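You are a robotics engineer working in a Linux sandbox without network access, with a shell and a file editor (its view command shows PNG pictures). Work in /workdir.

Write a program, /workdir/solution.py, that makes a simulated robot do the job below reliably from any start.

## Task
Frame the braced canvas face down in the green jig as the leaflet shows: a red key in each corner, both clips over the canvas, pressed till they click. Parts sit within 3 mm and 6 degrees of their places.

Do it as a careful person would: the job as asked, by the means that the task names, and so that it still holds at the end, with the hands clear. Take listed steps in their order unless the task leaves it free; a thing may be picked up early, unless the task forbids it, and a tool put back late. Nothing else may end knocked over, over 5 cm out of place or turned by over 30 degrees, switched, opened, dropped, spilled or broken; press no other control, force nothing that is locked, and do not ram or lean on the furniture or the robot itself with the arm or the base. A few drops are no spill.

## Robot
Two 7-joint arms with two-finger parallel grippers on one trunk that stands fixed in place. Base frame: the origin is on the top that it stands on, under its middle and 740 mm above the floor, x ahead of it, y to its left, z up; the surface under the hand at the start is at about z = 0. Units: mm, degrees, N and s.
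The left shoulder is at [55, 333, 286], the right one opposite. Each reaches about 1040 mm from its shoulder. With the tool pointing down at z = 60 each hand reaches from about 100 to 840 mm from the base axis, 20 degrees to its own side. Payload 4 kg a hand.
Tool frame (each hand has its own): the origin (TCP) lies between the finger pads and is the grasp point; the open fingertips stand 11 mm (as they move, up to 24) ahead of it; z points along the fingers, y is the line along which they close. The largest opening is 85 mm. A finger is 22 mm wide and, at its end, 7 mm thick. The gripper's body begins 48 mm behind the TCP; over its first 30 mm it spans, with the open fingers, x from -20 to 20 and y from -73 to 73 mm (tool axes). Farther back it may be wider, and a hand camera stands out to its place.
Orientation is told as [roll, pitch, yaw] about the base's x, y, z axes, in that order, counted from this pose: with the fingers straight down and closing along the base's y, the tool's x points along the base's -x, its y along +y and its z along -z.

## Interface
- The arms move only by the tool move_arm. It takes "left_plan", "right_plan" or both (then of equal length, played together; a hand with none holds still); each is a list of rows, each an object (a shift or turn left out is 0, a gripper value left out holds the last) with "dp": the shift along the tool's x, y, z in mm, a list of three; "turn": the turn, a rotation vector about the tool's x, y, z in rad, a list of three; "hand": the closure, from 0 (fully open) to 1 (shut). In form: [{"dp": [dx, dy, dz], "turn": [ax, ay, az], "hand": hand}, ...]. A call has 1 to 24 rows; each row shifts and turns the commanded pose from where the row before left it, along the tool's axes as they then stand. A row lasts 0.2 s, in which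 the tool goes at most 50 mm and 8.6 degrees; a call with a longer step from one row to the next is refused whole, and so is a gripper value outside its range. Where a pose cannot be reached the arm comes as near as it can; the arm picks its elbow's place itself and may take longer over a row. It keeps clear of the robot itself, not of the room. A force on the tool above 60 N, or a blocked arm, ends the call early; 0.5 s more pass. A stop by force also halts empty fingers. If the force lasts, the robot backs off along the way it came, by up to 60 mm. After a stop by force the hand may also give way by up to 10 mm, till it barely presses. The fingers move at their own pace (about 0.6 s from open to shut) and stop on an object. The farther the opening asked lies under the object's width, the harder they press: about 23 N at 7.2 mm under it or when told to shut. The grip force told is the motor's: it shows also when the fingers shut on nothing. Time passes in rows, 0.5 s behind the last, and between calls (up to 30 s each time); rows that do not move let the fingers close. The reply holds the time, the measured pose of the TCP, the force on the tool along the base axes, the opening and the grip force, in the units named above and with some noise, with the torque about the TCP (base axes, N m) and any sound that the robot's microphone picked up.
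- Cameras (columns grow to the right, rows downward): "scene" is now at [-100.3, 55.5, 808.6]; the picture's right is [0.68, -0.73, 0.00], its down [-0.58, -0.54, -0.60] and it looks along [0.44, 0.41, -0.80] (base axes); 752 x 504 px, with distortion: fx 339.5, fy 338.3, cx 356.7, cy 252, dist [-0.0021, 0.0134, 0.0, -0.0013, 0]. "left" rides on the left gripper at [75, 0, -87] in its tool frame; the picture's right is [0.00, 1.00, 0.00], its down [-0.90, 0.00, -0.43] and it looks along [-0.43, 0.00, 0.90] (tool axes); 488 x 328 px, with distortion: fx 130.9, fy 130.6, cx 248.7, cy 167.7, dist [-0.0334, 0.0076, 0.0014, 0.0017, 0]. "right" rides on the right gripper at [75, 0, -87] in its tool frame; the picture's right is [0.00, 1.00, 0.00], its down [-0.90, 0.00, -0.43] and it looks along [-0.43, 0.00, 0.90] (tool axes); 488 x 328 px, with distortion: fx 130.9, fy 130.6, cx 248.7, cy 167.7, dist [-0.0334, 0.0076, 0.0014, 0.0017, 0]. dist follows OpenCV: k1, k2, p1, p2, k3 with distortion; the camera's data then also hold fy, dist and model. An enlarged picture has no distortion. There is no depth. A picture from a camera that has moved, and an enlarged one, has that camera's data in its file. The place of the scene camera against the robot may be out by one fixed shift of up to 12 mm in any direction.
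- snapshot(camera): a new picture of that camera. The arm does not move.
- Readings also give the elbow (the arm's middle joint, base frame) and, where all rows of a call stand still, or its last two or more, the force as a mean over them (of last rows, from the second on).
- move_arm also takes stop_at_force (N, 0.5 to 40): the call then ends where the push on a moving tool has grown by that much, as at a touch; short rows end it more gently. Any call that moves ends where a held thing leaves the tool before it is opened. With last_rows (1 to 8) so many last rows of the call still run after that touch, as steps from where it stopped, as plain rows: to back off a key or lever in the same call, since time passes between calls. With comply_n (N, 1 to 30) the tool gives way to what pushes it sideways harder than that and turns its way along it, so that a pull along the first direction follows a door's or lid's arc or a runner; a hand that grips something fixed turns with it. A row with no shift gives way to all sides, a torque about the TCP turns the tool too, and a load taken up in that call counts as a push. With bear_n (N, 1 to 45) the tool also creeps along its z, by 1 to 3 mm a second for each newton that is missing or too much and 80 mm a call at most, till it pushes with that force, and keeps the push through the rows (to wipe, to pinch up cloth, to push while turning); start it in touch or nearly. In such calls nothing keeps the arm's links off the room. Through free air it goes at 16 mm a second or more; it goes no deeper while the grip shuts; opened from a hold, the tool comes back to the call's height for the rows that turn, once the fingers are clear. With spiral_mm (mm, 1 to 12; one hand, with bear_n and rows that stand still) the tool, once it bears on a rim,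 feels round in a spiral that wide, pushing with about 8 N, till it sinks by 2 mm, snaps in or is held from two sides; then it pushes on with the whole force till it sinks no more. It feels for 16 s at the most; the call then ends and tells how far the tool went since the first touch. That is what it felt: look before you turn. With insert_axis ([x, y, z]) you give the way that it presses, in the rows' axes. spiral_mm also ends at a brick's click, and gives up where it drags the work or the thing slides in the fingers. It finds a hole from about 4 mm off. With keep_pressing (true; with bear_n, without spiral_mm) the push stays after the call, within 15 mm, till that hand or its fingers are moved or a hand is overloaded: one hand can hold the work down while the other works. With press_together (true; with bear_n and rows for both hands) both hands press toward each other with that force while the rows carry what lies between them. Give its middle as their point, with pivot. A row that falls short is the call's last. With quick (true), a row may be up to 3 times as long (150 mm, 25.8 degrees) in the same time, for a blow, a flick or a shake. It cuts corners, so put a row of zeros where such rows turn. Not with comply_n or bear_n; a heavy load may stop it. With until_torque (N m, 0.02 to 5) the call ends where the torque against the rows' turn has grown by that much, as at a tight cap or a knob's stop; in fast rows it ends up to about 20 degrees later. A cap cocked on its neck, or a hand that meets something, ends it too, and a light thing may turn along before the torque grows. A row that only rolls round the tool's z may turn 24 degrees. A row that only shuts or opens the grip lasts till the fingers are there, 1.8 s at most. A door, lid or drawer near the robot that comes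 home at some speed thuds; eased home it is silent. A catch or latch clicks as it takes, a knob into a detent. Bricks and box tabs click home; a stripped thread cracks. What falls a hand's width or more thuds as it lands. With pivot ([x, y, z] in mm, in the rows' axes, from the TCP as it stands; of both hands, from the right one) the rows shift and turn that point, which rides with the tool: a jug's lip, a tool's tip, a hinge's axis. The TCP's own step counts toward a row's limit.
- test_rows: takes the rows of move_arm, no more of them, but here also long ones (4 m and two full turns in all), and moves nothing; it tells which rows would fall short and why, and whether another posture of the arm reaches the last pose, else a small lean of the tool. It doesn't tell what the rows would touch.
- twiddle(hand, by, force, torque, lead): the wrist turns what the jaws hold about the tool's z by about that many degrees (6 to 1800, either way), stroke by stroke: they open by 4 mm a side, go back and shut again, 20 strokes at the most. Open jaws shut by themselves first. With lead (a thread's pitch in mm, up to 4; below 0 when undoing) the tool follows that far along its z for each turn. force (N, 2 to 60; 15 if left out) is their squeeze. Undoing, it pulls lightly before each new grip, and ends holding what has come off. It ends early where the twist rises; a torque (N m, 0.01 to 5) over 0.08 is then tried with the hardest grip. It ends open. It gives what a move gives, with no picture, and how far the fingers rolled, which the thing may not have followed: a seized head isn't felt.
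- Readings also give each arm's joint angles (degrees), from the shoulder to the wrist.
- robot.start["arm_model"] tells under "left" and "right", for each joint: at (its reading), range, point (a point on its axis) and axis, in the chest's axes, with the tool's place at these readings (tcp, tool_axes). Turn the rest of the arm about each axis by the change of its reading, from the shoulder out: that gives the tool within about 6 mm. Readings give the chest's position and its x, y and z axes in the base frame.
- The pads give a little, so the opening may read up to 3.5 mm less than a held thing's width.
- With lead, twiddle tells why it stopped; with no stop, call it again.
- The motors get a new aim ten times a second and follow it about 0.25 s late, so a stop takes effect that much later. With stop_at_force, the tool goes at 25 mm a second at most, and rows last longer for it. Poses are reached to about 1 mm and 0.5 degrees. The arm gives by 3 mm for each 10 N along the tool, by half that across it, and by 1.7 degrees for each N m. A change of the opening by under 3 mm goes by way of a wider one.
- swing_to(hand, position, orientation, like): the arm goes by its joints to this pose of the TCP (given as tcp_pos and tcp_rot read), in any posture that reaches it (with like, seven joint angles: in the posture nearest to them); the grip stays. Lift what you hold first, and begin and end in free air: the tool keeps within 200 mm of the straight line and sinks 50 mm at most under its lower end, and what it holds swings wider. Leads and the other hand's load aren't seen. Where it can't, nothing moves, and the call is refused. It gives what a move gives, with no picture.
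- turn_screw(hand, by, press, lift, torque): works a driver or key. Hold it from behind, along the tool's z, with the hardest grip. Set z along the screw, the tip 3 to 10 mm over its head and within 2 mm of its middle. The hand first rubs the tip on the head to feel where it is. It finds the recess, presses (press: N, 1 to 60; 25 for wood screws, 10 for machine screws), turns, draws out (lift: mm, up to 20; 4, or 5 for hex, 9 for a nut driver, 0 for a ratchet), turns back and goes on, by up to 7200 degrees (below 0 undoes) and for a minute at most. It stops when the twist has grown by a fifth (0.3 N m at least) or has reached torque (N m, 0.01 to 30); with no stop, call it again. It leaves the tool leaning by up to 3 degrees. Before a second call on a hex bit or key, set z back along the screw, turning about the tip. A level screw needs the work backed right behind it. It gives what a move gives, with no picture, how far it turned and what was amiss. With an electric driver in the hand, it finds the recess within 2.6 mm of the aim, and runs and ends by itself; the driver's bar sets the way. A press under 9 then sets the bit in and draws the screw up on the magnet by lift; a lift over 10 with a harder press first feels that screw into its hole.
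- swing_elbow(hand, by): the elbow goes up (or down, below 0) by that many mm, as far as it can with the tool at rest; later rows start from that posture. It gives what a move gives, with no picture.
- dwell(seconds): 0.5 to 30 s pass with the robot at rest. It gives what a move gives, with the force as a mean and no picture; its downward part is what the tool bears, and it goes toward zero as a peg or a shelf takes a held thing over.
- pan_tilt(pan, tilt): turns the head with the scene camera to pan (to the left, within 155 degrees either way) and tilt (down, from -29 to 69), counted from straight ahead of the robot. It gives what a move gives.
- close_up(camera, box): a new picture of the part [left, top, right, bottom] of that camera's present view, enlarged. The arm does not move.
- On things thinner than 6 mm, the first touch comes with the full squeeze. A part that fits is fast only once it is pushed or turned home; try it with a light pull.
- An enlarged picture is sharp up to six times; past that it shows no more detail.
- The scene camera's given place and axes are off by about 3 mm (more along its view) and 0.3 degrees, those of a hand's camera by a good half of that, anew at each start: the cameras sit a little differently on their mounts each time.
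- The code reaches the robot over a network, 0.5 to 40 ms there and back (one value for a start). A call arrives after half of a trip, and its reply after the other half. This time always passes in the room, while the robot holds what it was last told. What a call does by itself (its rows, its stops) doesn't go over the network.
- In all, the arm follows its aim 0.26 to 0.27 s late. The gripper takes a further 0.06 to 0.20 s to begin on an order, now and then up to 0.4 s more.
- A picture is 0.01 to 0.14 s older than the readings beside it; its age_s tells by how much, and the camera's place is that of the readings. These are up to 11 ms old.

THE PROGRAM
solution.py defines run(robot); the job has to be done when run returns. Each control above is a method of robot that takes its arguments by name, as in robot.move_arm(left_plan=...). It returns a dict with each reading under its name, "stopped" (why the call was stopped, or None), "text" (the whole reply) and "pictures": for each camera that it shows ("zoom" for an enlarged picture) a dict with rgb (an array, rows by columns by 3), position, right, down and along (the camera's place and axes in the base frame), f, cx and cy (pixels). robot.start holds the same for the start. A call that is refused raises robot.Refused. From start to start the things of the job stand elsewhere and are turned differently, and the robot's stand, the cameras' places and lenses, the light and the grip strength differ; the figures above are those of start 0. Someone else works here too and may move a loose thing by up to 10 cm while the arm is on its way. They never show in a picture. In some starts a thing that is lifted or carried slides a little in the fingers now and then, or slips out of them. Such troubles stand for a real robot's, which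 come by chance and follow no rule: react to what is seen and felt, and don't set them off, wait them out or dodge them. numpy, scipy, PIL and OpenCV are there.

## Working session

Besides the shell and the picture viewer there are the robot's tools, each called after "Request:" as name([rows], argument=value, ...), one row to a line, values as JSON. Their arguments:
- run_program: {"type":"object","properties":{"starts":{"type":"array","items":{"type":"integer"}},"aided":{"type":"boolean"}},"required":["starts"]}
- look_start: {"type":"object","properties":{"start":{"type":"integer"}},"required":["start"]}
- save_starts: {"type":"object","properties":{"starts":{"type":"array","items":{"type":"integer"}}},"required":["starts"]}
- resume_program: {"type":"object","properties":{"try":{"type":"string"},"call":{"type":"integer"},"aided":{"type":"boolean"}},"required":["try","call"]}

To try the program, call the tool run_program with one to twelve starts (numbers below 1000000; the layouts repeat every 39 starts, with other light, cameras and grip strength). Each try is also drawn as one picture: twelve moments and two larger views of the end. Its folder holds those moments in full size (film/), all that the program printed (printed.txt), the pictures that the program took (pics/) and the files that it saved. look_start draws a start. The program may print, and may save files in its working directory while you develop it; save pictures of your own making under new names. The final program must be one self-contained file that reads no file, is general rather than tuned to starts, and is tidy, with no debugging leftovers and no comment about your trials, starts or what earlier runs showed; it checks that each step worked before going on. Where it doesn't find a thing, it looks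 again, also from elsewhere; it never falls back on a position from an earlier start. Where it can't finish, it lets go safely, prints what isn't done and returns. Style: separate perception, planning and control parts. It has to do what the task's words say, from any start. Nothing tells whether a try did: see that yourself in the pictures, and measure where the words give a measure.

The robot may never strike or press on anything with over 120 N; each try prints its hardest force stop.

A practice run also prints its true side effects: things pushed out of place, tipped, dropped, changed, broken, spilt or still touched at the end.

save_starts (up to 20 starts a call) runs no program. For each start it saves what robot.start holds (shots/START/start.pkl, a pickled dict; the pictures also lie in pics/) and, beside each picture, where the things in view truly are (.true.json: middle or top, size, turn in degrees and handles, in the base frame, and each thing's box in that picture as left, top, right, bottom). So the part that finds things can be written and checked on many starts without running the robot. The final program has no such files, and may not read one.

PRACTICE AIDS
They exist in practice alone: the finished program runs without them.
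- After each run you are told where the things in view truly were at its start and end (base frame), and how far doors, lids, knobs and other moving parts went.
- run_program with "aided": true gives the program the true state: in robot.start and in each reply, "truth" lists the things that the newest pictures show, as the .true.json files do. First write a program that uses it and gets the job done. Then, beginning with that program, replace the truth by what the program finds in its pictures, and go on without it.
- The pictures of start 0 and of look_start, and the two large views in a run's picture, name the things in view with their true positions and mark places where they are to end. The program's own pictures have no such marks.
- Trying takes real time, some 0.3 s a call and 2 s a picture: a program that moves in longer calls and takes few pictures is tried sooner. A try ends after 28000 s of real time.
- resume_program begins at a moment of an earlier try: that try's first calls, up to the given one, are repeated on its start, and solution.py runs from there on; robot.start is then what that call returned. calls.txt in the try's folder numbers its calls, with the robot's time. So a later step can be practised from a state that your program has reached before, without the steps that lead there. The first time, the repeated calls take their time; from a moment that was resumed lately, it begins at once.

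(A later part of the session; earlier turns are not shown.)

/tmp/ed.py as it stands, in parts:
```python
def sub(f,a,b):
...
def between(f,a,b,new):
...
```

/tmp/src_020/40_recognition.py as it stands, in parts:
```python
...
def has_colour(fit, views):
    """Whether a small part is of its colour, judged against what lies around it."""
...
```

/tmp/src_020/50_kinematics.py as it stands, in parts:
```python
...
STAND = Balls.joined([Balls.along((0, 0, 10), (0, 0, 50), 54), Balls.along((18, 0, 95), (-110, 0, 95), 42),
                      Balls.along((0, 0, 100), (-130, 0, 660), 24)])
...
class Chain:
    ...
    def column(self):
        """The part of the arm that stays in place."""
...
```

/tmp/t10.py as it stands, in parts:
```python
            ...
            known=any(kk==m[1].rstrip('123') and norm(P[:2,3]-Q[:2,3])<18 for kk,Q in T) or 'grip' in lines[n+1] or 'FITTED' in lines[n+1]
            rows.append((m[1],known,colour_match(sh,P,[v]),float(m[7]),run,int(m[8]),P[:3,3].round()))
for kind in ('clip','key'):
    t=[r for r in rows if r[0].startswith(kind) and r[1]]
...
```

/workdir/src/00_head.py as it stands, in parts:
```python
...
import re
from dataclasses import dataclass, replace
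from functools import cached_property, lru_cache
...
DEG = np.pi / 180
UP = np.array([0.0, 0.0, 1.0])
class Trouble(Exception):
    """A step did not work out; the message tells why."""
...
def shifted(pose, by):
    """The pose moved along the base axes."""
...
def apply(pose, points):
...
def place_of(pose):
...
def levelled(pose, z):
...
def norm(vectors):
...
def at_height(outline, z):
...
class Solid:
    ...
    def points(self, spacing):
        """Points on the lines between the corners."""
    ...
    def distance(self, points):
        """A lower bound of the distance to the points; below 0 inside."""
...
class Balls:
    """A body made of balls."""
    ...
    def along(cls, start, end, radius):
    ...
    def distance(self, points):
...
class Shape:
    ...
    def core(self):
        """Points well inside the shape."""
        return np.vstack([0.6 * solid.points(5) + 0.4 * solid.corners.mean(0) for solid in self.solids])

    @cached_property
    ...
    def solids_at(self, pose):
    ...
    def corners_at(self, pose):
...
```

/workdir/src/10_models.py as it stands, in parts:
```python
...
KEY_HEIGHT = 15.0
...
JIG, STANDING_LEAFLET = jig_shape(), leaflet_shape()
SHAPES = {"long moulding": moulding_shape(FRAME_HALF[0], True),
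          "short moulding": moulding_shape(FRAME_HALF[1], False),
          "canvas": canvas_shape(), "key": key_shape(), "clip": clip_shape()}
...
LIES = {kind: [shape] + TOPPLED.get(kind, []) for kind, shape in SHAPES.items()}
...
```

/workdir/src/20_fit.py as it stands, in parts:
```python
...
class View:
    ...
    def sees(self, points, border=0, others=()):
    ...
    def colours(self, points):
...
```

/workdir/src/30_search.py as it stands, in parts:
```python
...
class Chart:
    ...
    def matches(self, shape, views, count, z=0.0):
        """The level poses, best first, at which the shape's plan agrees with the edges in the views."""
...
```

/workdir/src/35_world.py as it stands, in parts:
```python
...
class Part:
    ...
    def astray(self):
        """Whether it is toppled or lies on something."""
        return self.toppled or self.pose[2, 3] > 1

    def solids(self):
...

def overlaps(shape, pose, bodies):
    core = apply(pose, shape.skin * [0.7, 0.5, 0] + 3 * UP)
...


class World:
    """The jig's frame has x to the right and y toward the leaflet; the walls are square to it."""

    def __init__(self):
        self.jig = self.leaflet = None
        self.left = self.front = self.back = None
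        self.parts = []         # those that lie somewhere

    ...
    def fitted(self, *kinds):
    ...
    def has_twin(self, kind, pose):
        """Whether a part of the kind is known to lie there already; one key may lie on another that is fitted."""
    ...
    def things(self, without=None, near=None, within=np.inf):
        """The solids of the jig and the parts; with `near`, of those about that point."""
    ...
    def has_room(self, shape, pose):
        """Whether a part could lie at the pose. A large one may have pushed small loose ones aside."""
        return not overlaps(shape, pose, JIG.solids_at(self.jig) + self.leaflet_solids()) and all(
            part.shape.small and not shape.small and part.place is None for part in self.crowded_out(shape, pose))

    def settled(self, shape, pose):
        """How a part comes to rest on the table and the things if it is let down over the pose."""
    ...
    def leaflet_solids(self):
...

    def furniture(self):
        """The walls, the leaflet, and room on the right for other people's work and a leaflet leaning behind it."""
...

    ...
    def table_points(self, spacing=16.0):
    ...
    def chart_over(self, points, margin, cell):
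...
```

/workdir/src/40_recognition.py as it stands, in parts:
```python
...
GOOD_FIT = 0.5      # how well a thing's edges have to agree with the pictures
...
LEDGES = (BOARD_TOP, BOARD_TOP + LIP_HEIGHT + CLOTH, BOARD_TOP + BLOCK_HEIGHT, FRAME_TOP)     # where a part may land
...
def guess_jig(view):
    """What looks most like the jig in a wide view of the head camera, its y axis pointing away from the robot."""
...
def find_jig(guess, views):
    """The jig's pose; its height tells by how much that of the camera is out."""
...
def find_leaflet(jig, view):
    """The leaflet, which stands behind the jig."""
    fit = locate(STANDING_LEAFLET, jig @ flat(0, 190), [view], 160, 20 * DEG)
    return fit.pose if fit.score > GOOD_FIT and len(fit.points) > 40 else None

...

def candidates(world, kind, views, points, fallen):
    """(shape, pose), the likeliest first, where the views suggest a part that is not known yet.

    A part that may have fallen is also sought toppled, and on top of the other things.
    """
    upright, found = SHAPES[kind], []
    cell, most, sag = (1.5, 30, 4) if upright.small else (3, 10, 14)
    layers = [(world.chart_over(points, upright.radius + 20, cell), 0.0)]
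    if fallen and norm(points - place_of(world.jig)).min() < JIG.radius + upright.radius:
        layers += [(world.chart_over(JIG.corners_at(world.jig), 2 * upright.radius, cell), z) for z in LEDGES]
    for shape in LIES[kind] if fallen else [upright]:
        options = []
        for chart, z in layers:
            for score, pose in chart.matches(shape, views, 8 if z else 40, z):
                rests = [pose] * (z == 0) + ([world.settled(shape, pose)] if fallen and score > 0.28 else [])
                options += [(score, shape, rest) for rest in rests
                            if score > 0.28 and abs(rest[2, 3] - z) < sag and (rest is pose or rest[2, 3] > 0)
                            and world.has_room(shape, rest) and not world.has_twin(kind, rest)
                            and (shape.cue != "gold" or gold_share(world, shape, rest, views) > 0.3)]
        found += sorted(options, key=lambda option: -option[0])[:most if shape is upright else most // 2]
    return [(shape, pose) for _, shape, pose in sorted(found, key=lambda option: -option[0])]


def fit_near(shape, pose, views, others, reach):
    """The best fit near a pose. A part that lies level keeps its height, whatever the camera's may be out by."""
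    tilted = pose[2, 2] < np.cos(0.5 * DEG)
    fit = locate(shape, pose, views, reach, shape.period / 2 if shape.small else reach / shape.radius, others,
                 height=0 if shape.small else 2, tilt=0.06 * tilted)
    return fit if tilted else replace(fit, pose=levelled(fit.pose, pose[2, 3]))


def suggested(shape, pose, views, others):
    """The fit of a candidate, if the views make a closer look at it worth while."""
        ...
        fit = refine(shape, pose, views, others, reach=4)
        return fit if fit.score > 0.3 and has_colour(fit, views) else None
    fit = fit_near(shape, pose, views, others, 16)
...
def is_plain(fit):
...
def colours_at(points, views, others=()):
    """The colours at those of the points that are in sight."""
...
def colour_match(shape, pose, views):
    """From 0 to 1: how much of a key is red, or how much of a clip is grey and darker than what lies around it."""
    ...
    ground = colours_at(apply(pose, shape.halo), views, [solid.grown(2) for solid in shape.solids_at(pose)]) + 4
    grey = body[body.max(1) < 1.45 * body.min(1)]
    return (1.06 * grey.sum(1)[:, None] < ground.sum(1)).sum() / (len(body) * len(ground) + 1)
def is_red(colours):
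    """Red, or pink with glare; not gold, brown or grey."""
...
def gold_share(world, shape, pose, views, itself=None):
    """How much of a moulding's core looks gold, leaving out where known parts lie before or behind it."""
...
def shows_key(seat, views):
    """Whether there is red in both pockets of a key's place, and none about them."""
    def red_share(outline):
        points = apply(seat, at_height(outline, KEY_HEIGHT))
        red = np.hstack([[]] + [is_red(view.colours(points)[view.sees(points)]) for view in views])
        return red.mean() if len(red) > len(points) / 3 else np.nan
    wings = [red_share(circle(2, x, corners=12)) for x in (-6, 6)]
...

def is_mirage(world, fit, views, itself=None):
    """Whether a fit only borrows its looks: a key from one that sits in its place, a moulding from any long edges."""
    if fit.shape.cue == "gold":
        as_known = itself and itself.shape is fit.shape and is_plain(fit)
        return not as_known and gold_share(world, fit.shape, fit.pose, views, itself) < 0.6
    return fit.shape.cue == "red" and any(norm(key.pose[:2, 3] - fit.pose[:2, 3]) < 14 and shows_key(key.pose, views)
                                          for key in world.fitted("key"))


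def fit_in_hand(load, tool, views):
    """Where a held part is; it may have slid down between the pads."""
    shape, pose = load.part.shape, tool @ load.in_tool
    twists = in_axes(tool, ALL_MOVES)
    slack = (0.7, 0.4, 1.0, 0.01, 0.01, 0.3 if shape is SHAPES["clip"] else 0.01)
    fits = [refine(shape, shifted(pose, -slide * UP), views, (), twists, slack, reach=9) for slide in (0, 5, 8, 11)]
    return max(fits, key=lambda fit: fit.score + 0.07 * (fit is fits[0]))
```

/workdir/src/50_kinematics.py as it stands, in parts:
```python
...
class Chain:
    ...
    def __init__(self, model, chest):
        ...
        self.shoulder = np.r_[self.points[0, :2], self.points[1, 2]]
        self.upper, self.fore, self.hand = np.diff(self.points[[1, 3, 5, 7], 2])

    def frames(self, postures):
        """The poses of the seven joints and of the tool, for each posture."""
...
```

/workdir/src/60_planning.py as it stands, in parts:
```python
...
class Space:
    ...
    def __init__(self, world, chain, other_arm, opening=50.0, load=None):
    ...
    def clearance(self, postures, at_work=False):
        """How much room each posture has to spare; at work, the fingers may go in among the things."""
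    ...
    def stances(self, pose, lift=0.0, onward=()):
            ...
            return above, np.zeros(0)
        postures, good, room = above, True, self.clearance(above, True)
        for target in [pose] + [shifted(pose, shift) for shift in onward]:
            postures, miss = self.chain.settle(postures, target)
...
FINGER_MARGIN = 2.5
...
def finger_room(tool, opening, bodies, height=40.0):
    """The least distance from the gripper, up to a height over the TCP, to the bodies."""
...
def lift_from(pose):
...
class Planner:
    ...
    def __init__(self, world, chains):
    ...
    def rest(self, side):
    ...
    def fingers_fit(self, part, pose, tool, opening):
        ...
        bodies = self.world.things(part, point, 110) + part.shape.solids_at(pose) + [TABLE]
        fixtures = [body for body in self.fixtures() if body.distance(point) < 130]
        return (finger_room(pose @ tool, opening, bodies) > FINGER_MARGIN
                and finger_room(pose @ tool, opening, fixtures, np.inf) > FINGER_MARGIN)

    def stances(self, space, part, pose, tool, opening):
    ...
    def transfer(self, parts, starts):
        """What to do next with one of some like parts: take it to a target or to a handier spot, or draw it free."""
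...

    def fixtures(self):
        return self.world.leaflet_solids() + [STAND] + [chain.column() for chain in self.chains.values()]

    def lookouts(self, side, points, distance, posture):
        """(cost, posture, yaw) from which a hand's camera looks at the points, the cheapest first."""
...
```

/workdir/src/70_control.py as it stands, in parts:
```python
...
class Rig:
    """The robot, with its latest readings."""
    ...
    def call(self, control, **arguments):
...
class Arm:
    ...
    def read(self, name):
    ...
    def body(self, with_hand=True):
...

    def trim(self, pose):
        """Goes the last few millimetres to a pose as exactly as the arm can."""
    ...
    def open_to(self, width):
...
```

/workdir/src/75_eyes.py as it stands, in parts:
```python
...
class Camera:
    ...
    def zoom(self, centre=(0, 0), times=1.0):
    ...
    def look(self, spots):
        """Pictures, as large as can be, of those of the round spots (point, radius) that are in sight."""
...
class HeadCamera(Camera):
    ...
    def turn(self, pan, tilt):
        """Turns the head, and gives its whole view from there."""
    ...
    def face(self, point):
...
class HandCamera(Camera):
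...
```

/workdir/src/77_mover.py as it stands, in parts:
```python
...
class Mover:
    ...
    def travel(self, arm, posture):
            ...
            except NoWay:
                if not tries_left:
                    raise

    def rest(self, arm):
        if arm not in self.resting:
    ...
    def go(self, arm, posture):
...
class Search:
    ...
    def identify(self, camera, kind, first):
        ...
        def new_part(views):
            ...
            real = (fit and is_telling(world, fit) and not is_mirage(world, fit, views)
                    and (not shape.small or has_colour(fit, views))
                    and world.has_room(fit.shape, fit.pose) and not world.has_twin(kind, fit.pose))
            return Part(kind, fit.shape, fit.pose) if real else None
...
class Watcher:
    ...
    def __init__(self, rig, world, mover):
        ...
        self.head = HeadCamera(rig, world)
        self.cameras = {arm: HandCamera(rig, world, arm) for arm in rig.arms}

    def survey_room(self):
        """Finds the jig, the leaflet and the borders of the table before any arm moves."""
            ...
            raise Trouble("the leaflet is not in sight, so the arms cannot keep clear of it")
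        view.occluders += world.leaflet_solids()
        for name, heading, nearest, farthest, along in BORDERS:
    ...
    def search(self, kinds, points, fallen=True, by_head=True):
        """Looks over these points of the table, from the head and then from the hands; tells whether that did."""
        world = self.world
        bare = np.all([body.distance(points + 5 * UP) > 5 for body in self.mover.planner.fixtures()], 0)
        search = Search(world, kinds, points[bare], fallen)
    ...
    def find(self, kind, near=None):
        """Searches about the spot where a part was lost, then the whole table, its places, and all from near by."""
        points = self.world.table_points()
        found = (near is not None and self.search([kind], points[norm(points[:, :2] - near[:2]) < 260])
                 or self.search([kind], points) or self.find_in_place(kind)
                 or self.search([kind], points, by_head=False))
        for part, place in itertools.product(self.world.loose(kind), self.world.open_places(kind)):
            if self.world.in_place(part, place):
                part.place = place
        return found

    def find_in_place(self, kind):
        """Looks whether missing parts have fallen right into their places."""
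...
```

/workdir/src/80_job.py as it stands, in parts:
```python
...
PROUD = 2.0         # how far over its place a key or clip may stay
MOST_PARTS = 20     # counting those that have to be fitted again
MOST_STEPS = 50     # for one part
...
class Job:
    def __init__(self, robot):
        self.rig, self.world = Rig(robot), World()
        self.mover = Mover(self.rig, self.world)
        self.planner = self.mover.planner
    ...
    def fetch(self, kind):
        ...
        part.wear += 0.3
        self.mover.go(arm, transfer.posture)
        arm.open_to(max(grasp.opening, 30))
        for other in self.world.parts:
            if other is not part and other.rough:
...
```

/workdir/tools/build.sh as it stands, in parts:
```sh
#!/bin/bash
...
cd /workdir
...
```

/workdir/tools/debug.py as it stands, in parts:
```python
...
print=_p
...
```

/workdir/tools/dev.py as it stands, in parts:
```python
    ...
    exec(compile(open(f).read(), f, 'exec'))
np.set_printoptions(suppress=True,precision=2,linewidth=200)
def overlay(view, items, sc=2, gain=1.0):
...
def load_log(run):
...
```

```bash
cd /workdir; python3 - <<'E'
s=open('/tmp/t10.py').read()
s=s.replace("int(m[8]),P[:3,3].round()))","int(m[8]),P[:3,3].round(),[round(float((B.max(1)<t*B.min(1)).mean()),2) for B in [colours_at(apply(P,sh.core),[v])+4] for t in (1.3,1.45)]))").replace("for kind in ('clip','key'):","for kind in ('clip',):")
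s+="\nt=[r for r in rows if r[0].startswith('clip') and r[1]]\nfor r in sorted(t,key=lambda r:r[-1][0])[:8]: print(r)\nprint(len(SHAPES['clip'].core),(SHAPES['clip'].core[:,1]>8).mean())"
open('/tmp/t11.py','w').write(s)
E
timeout 500 python3 /tmp/t11.py;  python3 tools/show.py 4 0.6 020_start43:174,175 027_start158:114 027_start163:110 020_start45:130 025_start120:32
```

```text
clip 216 match pct [0.11 0.34 0.74 0.95] fit pct [0.56 0.59 0.66 0.75]
   low clip 0.11 0.69 020_start43 175 [642. 292.   0.] [1.0, 1.0]
   low clip 0.22 0.78 027_start158 114 [479. 586.   0.] [1.0, 1.0]
   low clip 0.23 0.74 027_start163 110 [443. 259.   0.] [1.0, 1.0]
   low clip 0.31 0.76 020_start45 130 [296. 819.   0.] [1.0, 1.0]
   low clip 0.34 0.63 025_start120 32 [129. 351.   0.] [1.0, 1.0]
   low clip 0.35 0.64 026_start120 31 [130. 351.   0.] [1.0, 1.0]
   other clip 0.42 0.7 020_start43 174 [642. 292.   0.] [1.0, 1.0]
   other clip 0.95 0.8 027_start158 130 [223. 270.  34.] [0.89, 1.0]
   other clip1 0.49 0.61 027_start167 135 [347.  33.  18.] [0.45, 0.5]
   other clip2 0.60 0.52 027_start167 137 [246.  34.  12.] [0.07, 0.9]
   other clip2 0.20 0.52 027_start167 162 [ 265. -755.    0.] [0.02, 0.97]
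   other clip2 0.22 0.52 027_start167 163 [ 263. -754.    0.] [0.08, 0.98]
   other clip 0.11 0.56 027_start167 180 [ 194. -625.    0.] [0.33, 0.37]
   other clip2 0.19 0.59 027_start167 208 [350.  33.  18.] [0.18, 0.2]
   other clip1 0.13 0.59 027_start167 210 [349.  33.  24.] [0.13, 0.15]
('clip', True, np.float64(0.966288869514676), 0.8, '027_start170', 147, array([ 32., 473.,   0.]), [0.0, 1.0])
('clip', True, np.float64(0.8962510897994769), 0.84, '027_start170', 163, array([374., 401.,  34.]), [0.0, 0.99])
('clip', True, np.float64(0.9585432003099574), 0.82, '027_start170', 164, array([217., 400.,  34.]), [0.11, 0.98])
('clip', True, np.float64(0.9666795815575359), 0.79, '027_start170', 153, array([217., 400.,  34.]), [0.13, 0.98])
('clip', True, np.float64(0.8690430065865944), 0.78, '027_start170', 149, array([404., 616.,   0.]), [0.16, 0.91])
('clip', True, np.float64(0.9764102564102564), 0.75, '027_start157', 88, array([314., 401.,   0.]), [0.33, 0.98])
('clip', True, np.float64(0.6842309182487408), 0.86, '027_start170', 146, array([374., 401.,  34.]), [0.34, 0.94])
('clip', True, np.float64(0.8891902363425029), 0.77, '027_start157', 118, array([314., 401.,   0.]), [0.53, 0.89])
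172 0.13953488372093023
```

```bash
cd /workdir; cat > /tmp/e3.py <<'E'
exec(open('/tmp/ed.py').read())
sub('src/00_head.py','''        """Points well inside the shape."""
        return np.vstack([0.6 * solid.points(5) + 0.4 * solid.corners.mean(0) for solid in self.solids])
''','''        """Points well inside the shape, as many in each of its solids."""
        ends = [(solid.corners.mean(0), solid.corners[np.linspace(0, len(solid.corners) - 1, 8).astype(int)])
                for solid in self.solids]
        return np.vstack([middle + share * (corners - middle) for middle, corners in ends for share in (0.3, 0.6)])
''')
sub('src/40_recognition.py','grey = body[body.max(1) < 1.45 * body.min(1)]','grey = body[body.max(1) < 1.55 * body.min(1)]')
between('src/40_recognition.py','def candidates(world, kind, views, points, fallen):','def fit_near(','''def candidates(world, kind, views, points, fallen):
    """(shape, pose), the likeliest first, where the views suggest a part that is not known yet.

    A part that may have fallen is also sought toppled, and on top of the other things.
    """
    upright, found = SHAPES[kind], []
    cell, count, most, sag = (1.5, 100, 30, 4) if upright.small else (3, 40, 10, 14)
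    layers = [(world.chart_over(points, upright.radius + 20, cell), 0.0)]
    if fallen and norm(points - place_of(world.jig)).min() < JIG.radius + upright.radius:
        layers += [(world.chart_over(JIG.corners_at(world.jig), 2 * upright.radius, cell), z) for z in LEDGES]
    for shape in LIES[kind] if fallen else [upright]:
        options = []
        for chart, z in layers:
            for score, pose in chart.matches(shape, views, 8 if z else count, z):
                score += 0.3 * colour_match(shape, pose, views) - 0.2 if shape.small else 0
                if score > 0.28:
                    options += [(score, shape, rest) for rest in rests(world, shape, pose, fallen)
                                if abs(rest[2, 3] - z) < sag and world.has_room(shape, rest)
                                and not world.has_twin(kind, rest)
                                and (shape.cue != "gold" or gold_share(world, shape, rest, views) > 0.3)]
        found += sorted(options, key=lambda option: -option[0])[:most if shape is upright else most // 2]
    return [(shape, pose) for _, shape, pose in sorted(found, key=lambda option: -option[0])]


def rests(world, shape, pose, fallen):
    """How a part that is seen at a level pose may lie: on the table or, if it may have fallen, on other things."""
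    on_things = [rest for rest in ([world.settled(shape, pose)] if fallen else []) if rest[2, 3] > 0]
    return on_things if pose[2, 3] else [pose] + on_things


''')
sub('src/40_recognition.py','return fit if fit.score > 0.3 and has_colour(fit, views) else None','return fit if fit.score > 0.3 and colour_match(shape, fit.pose, views) > 0.3 else None')
between('src/40_recognition.py','def is_mirage(world, fit, views, itself=None):','def fit_in_hand(','''def is_mirage(world, fit, views, itself=None):
    """Whether a fit only borrows its looks: from things of another colour, or from a key that sits in its place.

    Glare may take away the colour, so plain edges make up for it; the more so with a part that is known.
    """
    if fit.shape.cue == "gold":
        as_known = itself and itself.shape is fit.shape and is_plain(fit)
        return not as_known and gold_share(world, fit.shape, fit.pose, views, itself) < 0.6
    if fit.shape.small and fit.score + 0.25 * colour_match(fit.shape, fit.pose, views) < (0.6 if itself else 0.68):
        return True
    return fit.shape.cue == "red" and any(norm(key.pose[:2, 3] - fit.pose[:2, 3]) < 14 and shows_key(key.pose, views)
                                          for key in world.fitted("key"))


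''')
sub('src/40_recognition.py','''        points = apply(seat, at_height(outline, KEY_HEIGHT))
        red = np.hstack([[]] + [is_red(view.colours(points)[view.sees(points)]) for view in views])
        return red.mean() if len(red) > len(points) / 3 else np.nan''','''        red = is_red(colours_at(apply(seat, at_height(outline, KEY_HEIGHT)), views))
        return red.mean() if len(red) > len(outline) / 3 else np.nan''')
sub('src/77_mover.py','''                    and (not shape.small or has_colour(fit, views))
''','')
sub('src/40_recognition.py','''    return fit.pose if fit.score > GOOD_FIT and len(fit.points) > 40 else None''','''    in_sight = view.sees(apply(fit.pose, STANDING_LEAFLET.skin)).mean()
    return fit.pose if fit.score > GOOD_FIT and in_sight > 0.55 else None''')
between('src/77_mover.py','    def survey_room(self):','        view.occluders += world.leaflet_solids()','''    def wide_views(self):
        """Whole views of the head camera: as it stands, then with the elbows out of the way and from side to side."""
        yield self.head.zoom()
        for arm in self.rig.arms:
            arm.raise_elbow()
        yield self.head.zoom() if self.world.jig is None else self.head.face(apply(self.world.jig, (0, 200, 0)))
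        for pan in (0, 35, -35):
            yield self.head.turn(pan, 55)

    def survey_room(self):
        """Finds the jig, the leaflet and the borders of the table before any hand moves."""
        world = self.world
        for view in self.wide_views():
            guess = guess_jig(view)
            jig = find_jig(guess, self.head.look([(place_of(guess), JIG.radius)]))
            if jig is not None:
                self.head.correction = shifted(self.head.correction, -jig[2, 3] * UP)
                world.jig, view.pose = levelled(jig, 0), self.head.pose()
                world.leaflet = find_leaflet(world.jig, view)
            if world.leaflet is not None:
                break
        else:
            raise Trouble(f"the {'jig' if world.jig is None else 'leaflet'} is not in sight")
''')
sub('src/70_control.py','''    def trim(self, pose):''','''    def raise_elbow(self):
        """Brings the elbow up as far as it goes; the hand stays where it is."""
        with suppress(NoWay):
            self.rig.call("swing_elbow", hand=self.side, by=200)

    def trim(self, pose):''')
sub('src/00_head.py','from dataclasses import','from contextlib import suppress\nfrom dataclasses import')
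# fingers against fixtures at the hover too; refused postures
sub('src/60_planning.py','''        fixtures = [body for body in self.fixtures() if body.distance(point) < 130]
        return (finger_room(pose @ tool, opening, bodies) > FINGER_MARGIN
                and finger_room(pose @ tool, opening, fixtures, np.inf) > FINGER_MARGIN)
''','''        return finger_room(pose @ tool, opening, bodies) > FINGER_MARGIN and all(
            self.is_clear(shifted(pose @ tool, lift * UP), opening) for lift in (0, lift_from(pose)))

    def is_clear(self, tool, opening):
        """Whether the gripper keeps off the leaflet and the robot's fixed parts."""
        near = [body for body in self.fixtures() if body.distance(place_of(tool)) < 130]
        return finger_room(tool, opening, near, np.inf) > FINGER_MARGIN
''')
sub('src/60_planning.py','''        postures, good, room = above, True, self.clearance(above, True)
''','''        postures, room = above, self.clearance(above, True)
        good = cdist(above, self.chain.refused, "chebyshev").min(1, initial=np.inf) > 10 * DEG
''')
sub('src/50_kinematics.py','''        self.upper, self.fore, self.hand = np.diff(self.points[[1, 3, 5, 7], 2])
''','''        self.upper, self.fore, self.hand = np.diff(self.points[[1, 3, 5, 7], 2])
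        self.refused = np.zeros((0, 7))     # postures that the robot would not go to
''')
sub('src/77_mover.py','''                if not tries_left:
                    raise
''','''                if not tries_left:
                    arm.chain.refused = np.vstack([arm.chain.refused, posture])
                    raise
''')
sub('src/80_job.py','''        self.mover.go(arm, transfer.posture)
        arm.open_to(max(grasp.opening, 30))
''','''        arm.open_to(min(arm.opening, grasp.opening))
        self.mover.go(arm, transfer.posture)
        arm.open_to(VIEWING_GAP if grasp.opening < VIEWING_GAP and self.planner.is_clear(arm.pose, VIEWING_GAP)
                    else grasp.opening)
''')
sub('src/80_job.py','''MOST_PARTS = 20 ''','''VIEWING_GAP = 30.0  # the opening that lets a hand's camera see between the fingers
MOST_PARTS = 20 ''')
E
python3 /tmp/e3.py; grep -n "has_colour\|colour_at" src/*.py tools/*.py | head; timeout 500 python3 /tmp/t11.py | cut -c1-110 | head -16
```

```text
clip 216 match pct [0.03 0.21 0.8  0.96] fit pct [0.56 0.59 0.66 0.75]
   low clip 0.03 0.69 020_start43 175 [642. 292.   0.] [1.0, 1.0]
   low clip 0.18 0.78 027_start158 114 [479. 586.   0.] [1.0, 1.0]
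   low clip 0.20 0.64 026_start120 31 [130. 351.   0.] [1.0, 1.0]
   low clip 0.21 0.63 025_start120 32 [129. 351.   0.] [1.0, 1.0]
   low clip 0.21 0.72 020_start42 29 [130. 351.   0.] [1.0, 1.0]
   low clip 0.22 0.72 027_start42 29 [130. 352.   0.] [1.0, 1.0]
   other clip 0.40 0.7 020_start43 174 [642. 292.   0.] [1.0, 1.0]
   other clip 0.95 0.8 027_start158 130 [223. 270.  34.] [0.96, 1.0]
   other clip1 0.58 0.61 027_start167 135 [347.  33.  18.] [0.41, 0.56]
   other clip2 0.60 0.52 027_start167 137 [246.  34.  12.] [0.16, 0.72]
   other clip2 0.35 0.52 027_start167 162 [ 265. -755.    0.] [0.03, 0.91]
   other clip2 0.47 0.52 027_start167 163 [ 263. -754.    0.] [0.19, 0.94]
   other clip 0.10 0.56 027_start167 180 [ 194. -625.    0.] [0.25, 0.25]
   other clip2 0.09 0.59 027_start167 208 [350.  33.  18.] [0.09, 0.09]
   other clip1 0.17 0.59 027_start167 210 [349.  33.  24.] [0.12, 0.19]
```

```bash
cd /workdir; cat > /tmp/e4.py <<'E'
exec(open('/tmp/ed.py').read())
sub('src/40_recognition.py','''    Glare may take away the colour, so plain edges make up for it; the more so with a part that is known.
''','''    Glare may take away a small part's colour, so plain edges make up for it. The less it is expected, the more it takes.
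''')
sub('src/40_recognition.py','''    if fit.shape.small and fit.score + 0.25 * colour_match(fit.shape, fit.pose, views) < (0.6 if itself else 0.68):
''','''    needed = 0.6 if itself else 0.68 if fit.shape in SHAPES.values() and fit.pose[2, 3] < 1 else 0.78
    if fit.shape.small and fit.score + 0.25 * colour_match(fit.shape, fit.pose, views) < needed:
''')
sub('src/77_mover.py','''        points = self.world.table_points()
        found = (near is not None and self.search([kind], points[norm(points[:, :2] - near[:2]) < 260])
                 or self.search([kind], points) or self.find_in_place(kind)
                 or self.search([kind], points, by_head=False))
''','''        points = self.world.table_points()
        if near is not None:
            self.once_lost.add(kind)
            found = self.search([kind], points[norm(points[:, :2] - near[:2]) < 260])
        else:
            found = kind not in self.once_lost and self.search([kind], points, fallen=False)
        found = (found or self.search([kind], points) or self.find_in_place(kind)
                 or self.search([kind], points, by_head=False))
''')
sub('src/77_mover.py','''        self.cameras = {arm: HandCamera(rig, world, arm) for arm in rig.arms}
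''','''        self.cameras = {arm: HandCamera(rig, world, arm) for arm in rig.arms}
        self.once_lost = set()      # the kinds of which a part may lie anyhow
''')
E
python3 /tmp/e4.py; cat > /tmp/t12.py <<'E'
exec(open('/workdir/tools/dev.py').read())
for run,ix in (('027_start167',[14]),('027_start167',[130,131,132,133,134]),('027_start42',[2,3,4,5,6]),('026_start136',[2,3,4,5])):
    L=load_log(run)['log']; vs=[view_of(L[i]) for i in ix]; w=world_of(L[ix[0]]); pts=w.table_points(); pts=pts[np.any([v.sees(pts) for v in vs],0)]
    for kind,fallen in (('clip',False),('key',False),('clip',True)):
        t0=time.time(); c=candidates(w,kind,vs,pts,fallen); t1=time.time()-t0
        print(run,kind,fallen,'%.1fs'%t1,len(c),[(NAME[s][-1],*P[:3,3].round().astype(int).tolist(),bool(suggested(s,P,vs,w.things(near=place_of(P),within=60)))) for s,P in c[:6]])
E
timeout 500 python3 /tmp/t12.py; tools/build.sh "LIMIT=1400"
```

```text
027_start167 clip False 1.0s 7 [('p', 143, 323, 0, False), ('p', 245, 425, 0, True), ('p', 264, 426, 0, False), ('p', 2, 307, 0, False), ('p', 20, 281, 0, False), ('p', 0, 325, 0, False)]
027_start167 key False 0.2s 1 [('y', 434, -13, 0, False)]
027_start167 clip True 8.7s 52 [('1', 349, 26, 21, True), ('2', 346, 26, 18, True), ('1', 266, 428, 0, False), ('1', 3, 332, 0, True), ('2', 3, 317, 0, True), ('1', 391, 120, 0, False)]
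027_start167 clip False 2.3s 10 [('p', 250, 430, 0, True), ('p', 172, -750, 0, False), ('p', 66, -21, 0, False), ('p', 19, -290, 0, False), ('p', 677, -390, 0, False), ('p', 182, -677, 0, False)]
027_start167 key False 0.6s 0 []
027_start167 clip True 16.7s 57 [('1', 245, -235, 12, False), ('2', 87, 21, 0, False), ('1', 236, -228, 31, False), ('2', 5, -336, 0, False), ('1', 8, 336, 0, False), ('1', 88, -21, 0, False)]
027_start42 clip False 2.1s 14 [('p', 382, 421, 0, True), ('p', 127, 350, 0, False), ('p', 365, 435, 0, False), ('p', 4, 346, 0, False), ('p', 4, -319, 0, False), ('p', 551, 172, 0, False)]
027_start42 key False 0.5s 2 [('y', 137, 84, 0, True), ('y', 301, 407, 0, True)]
027_start42 clip True 13.5s 59 [('2', 370, 441, 0, False), ('2', 90, 15, 0, False), ('p', 382, 421, 0, True), ('1', 90, -27, 0, False), ('1', 92, 15, 0, False), ('2', 405, -207, 0, True)]
026_start136 clip False 1.8s 16 [('p', 454, 286, 0, True), ('p', 3, -318, 0, False), ('p', 557, 186, 0, False), ('p', 728, -304, 0, False), ('p', 7, 337, 0, False), ('p', 537, 183, 0, False)]
026_start136 key False 0.6s 4 [('y', 69, 172, 0, True), ('y', 282, 51, 0, True), ('y', 178, 259, 0, True), ('y', 194, 392, 0, True)]
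026_start136 clip True 14.0s 62 [('2', 188, -758, 0, False), ('1', 189, -758, 0, False), ('2', 170, -781, 0, False), ('2', 737, -307, 0, False), ('1', 5, -320, 0, True), ('1', 533, 181, 0, True)]
```

```bash
cd /workdir; cat > /tmp/e5.py <<'E'
exec(open('/tmp/ed.py').read())
sub('src/35_world.py','''    def __init__(self):
        self.jig = self.leaflet = None
''','''    def __init__(self, mounts):
        self.mounts = mounts    # the robot's fixed parts
        self.jig = self.leaflet = None
''')
sub('src/35_world.py','JIG.solids_at(self.jig) + self.leaflet_solids()) and all(','JIG.solids_at(self.jig) + self.fixtures()) and all(')
sub('src/35_world.py','''    def furniture(self):''','''    def fixtures(self):
        return self.leaflet_solids() + self.mounts

    def furniture(self):''')
sub('src/60_planning.py','''    def fixtures(self):
        return self.world.leaflet_solids() + [STAND] + [chain.column() for chain in self.chains.values()]

''','')
s=open('/workdir/src/60_planning.py').read().replace('self.fixtures()','self.world.fixtures()').replace('world.furniture() + self.world.fixtures()','world.furniture() + world.fixtures()'); open('/workdir/src/60_planning.py','w').write(s)
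sub('src/77_mover.py','self.mover.planner.fixtures()','world.fixtures()')
sub('src/80_job.py','''        self.rig, self.world = Rig(robot), World()
''','''        self.rig = Rig(robot)
        self.world = World([STAND] + [arm.chain.column() for arm in self.rig.arms])
''')
sub('src/40_recognition.py','''                    options += [(score, shape, rest) for rest in rests(world, shape, pose, fallen)
''','''                    options += [(score - 0.08 * is_astray(shape, rest), shape, rest)
                                for rest in rests(world, shape, pose, fallen)
''')
sub('src/40_recognition.py','''0.6 if itself else 0.68 if fit.shape in SHAPES.values() and fit.pose[2, 3] < 1 else 0.78''','''0.6 if itself else 0.78 if is_astray(fit.shape, fit.pose) else 0.68''')
sub('src/35_world.py','''        """Whether it is toppled or lies on something."""
        return self.toppled or self.pose[2, 3] > 1
''','''        return is_astray(self.shape, self.pose)
''')
sub('src/35_world.py','''def overlaps(shape, pose, bodies):''','''def is_astray(shape, pose):
    """Whether a part is toppled or lies on something."""
    return shape not in SHAPES.values() or pose[2, 3] > 1


def overlaps(shape, pose, bodies):''')
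for f in ('tools/dev.py','tools/stress.py'):
    s=open('/workdir/'+f).read().replace('World()','World(MOUNTS)')
    if 'dev' in f: s=s.replace("np.set_printoptions(","MOUNTS=[STAND]+[Balls.along((60,y,0),(60,y,246),50) for y in (330,-330)]\nnp.set_printoptions(",1)
    open('/workdir/'+f,'w').write(s)
E
python3 /tmp/e5.py; timeout 500 python3 /tmp/t12.py | grep "True [0-9]"; tools/build.sh "LIMIT=1400"; timeout 200 python3 tools/plan_all.py 3 13
```

```text
027_start167 clip True 7.8s 52 [('1', 349, 26, 21, True), ('2', 346, 26, 18, True), ('1', 266, 428, 0, False), ('1', 3, 332, 0, True), ('2', 3, 317, 0, True), ('1', 391, 120, 0, False)]
027_start167 clip True 16.2s 53 [('1', 245, -235, 12, False), ('2', 87, 21, 0, False), ('1', 236, -228, 31, False), ('1', 88, -21, 0, False), ('1', 256, -96, 33, False), ('2', 235, -748, 0, False)]
027_start42 clip True 14.1s 56 [('p', 382, 421, 0, True), ('2', 370, 441, 0, False), ('2', 90, 15, 0, False), ('1', 90, -27, 0, False), ('1', 92, 15, 0, False), ('2', 405, -207, 0, True)]
026_start136 clip True 14.3s 55 [('2', 188, -758, 0, False), ('1', 189, -758, 0, False), ('2', 170, -781, 0, False), ('2', 737, -307, 0, False), ('1', 533, 181, 0, True), ('2', 91, 15, 0, False)]
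layout 3 jig [295.   0.] -90 11
  park [('1/7s', -25), ('1/7s', 40)]
   short moulding [ 380. -173.] left -> None [ 120. -140.] lean 0 gc 5.0 cost 5.6  1/3s 1/1s t 10.6
   key [ 60. 405.] left -> None [  9. 384.] lean 60 gc 5.0 cost 7.9  5/12s[6.6] DRAG t 10.4
   key [  9. 384.] left -> 3 [ 213. -107.] lean 36 gc 3.7 cost 9.3  5/21s 6/12s[2.9] t 0.4
  total 45 s
layout 13 jig [295.   0.] -90 11
  park [('1/7s', -25), ('1/7s', 40)]
   clip [101. 257.] right -> 1 [374.   0.] lean 24 gc 3.0 cost 6.0 2/4s 1/5s 1/2s t 1.8
  total 16 s
```

```bash
cd /workdir && ls && wc -l src/*.py && cat tools/build.sh && cat tools/brief.sh && ls runs | tail -15
```

```text
pics
runs
shots
solution.py
src
start0
tools
view
   294 src/00_head.py
   217 src/10_models.py
   297 src/20_fit.py
    89 src/30_search.py
   170 src/35_world.py
   201 src/40_recognition.py
   139 src/50_kinematics.py
   543 src/60_planning.py
   150 src/70_control.py
   120 src/75_eyes.py
   338 src/77_mover.py
   356 src/80_job.py
  2914 total
#!/bin/bash
# usage: build.sh [final | "python prelude" [hookfile]]
cd /workdir
if [ "$1" = final ]; then cat src/*.py > solution.py; else (cat src/*.py; echo "$1"; cat tools/debug.py; [ -n "$2" ] && cat "$2") > solution.py; fi
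python3 -c "import ast;ast.parse(open('solution.py').read())" && python3 -m pyflakes solution.py 2>/dev/null | head
#!/bin/bash
# brief.sh run-prefix : the unusual events of each try
for d in /workdir/runs/$1*; do echo "== ${d##*/}"; grep "Setback\|STOPPED\|NOW\|hook\|other lie\|heard: th\|-> None\|Giving\|Not fit\|Trace\|FOUND False\|REFUSED\|spiral\|None [0-9.]*s" $d/trace.txt | grep -v "Setback: stopped" | sed 's/moulding/m/g; s/ open .*//; s/; the commanded.*one//; s/; the commanded pose[^[]*//; s/\.[0-9] / /g; s/\.[0-9]|/|/g' | cut -c1-150; done
026_start132
026_start135
026_start136
027_start156
027_start157
027_start158
027_start163
027_start164
027_start165
027_start167
027_start168
027_start170
027_start42
027_start44
027_start58
```

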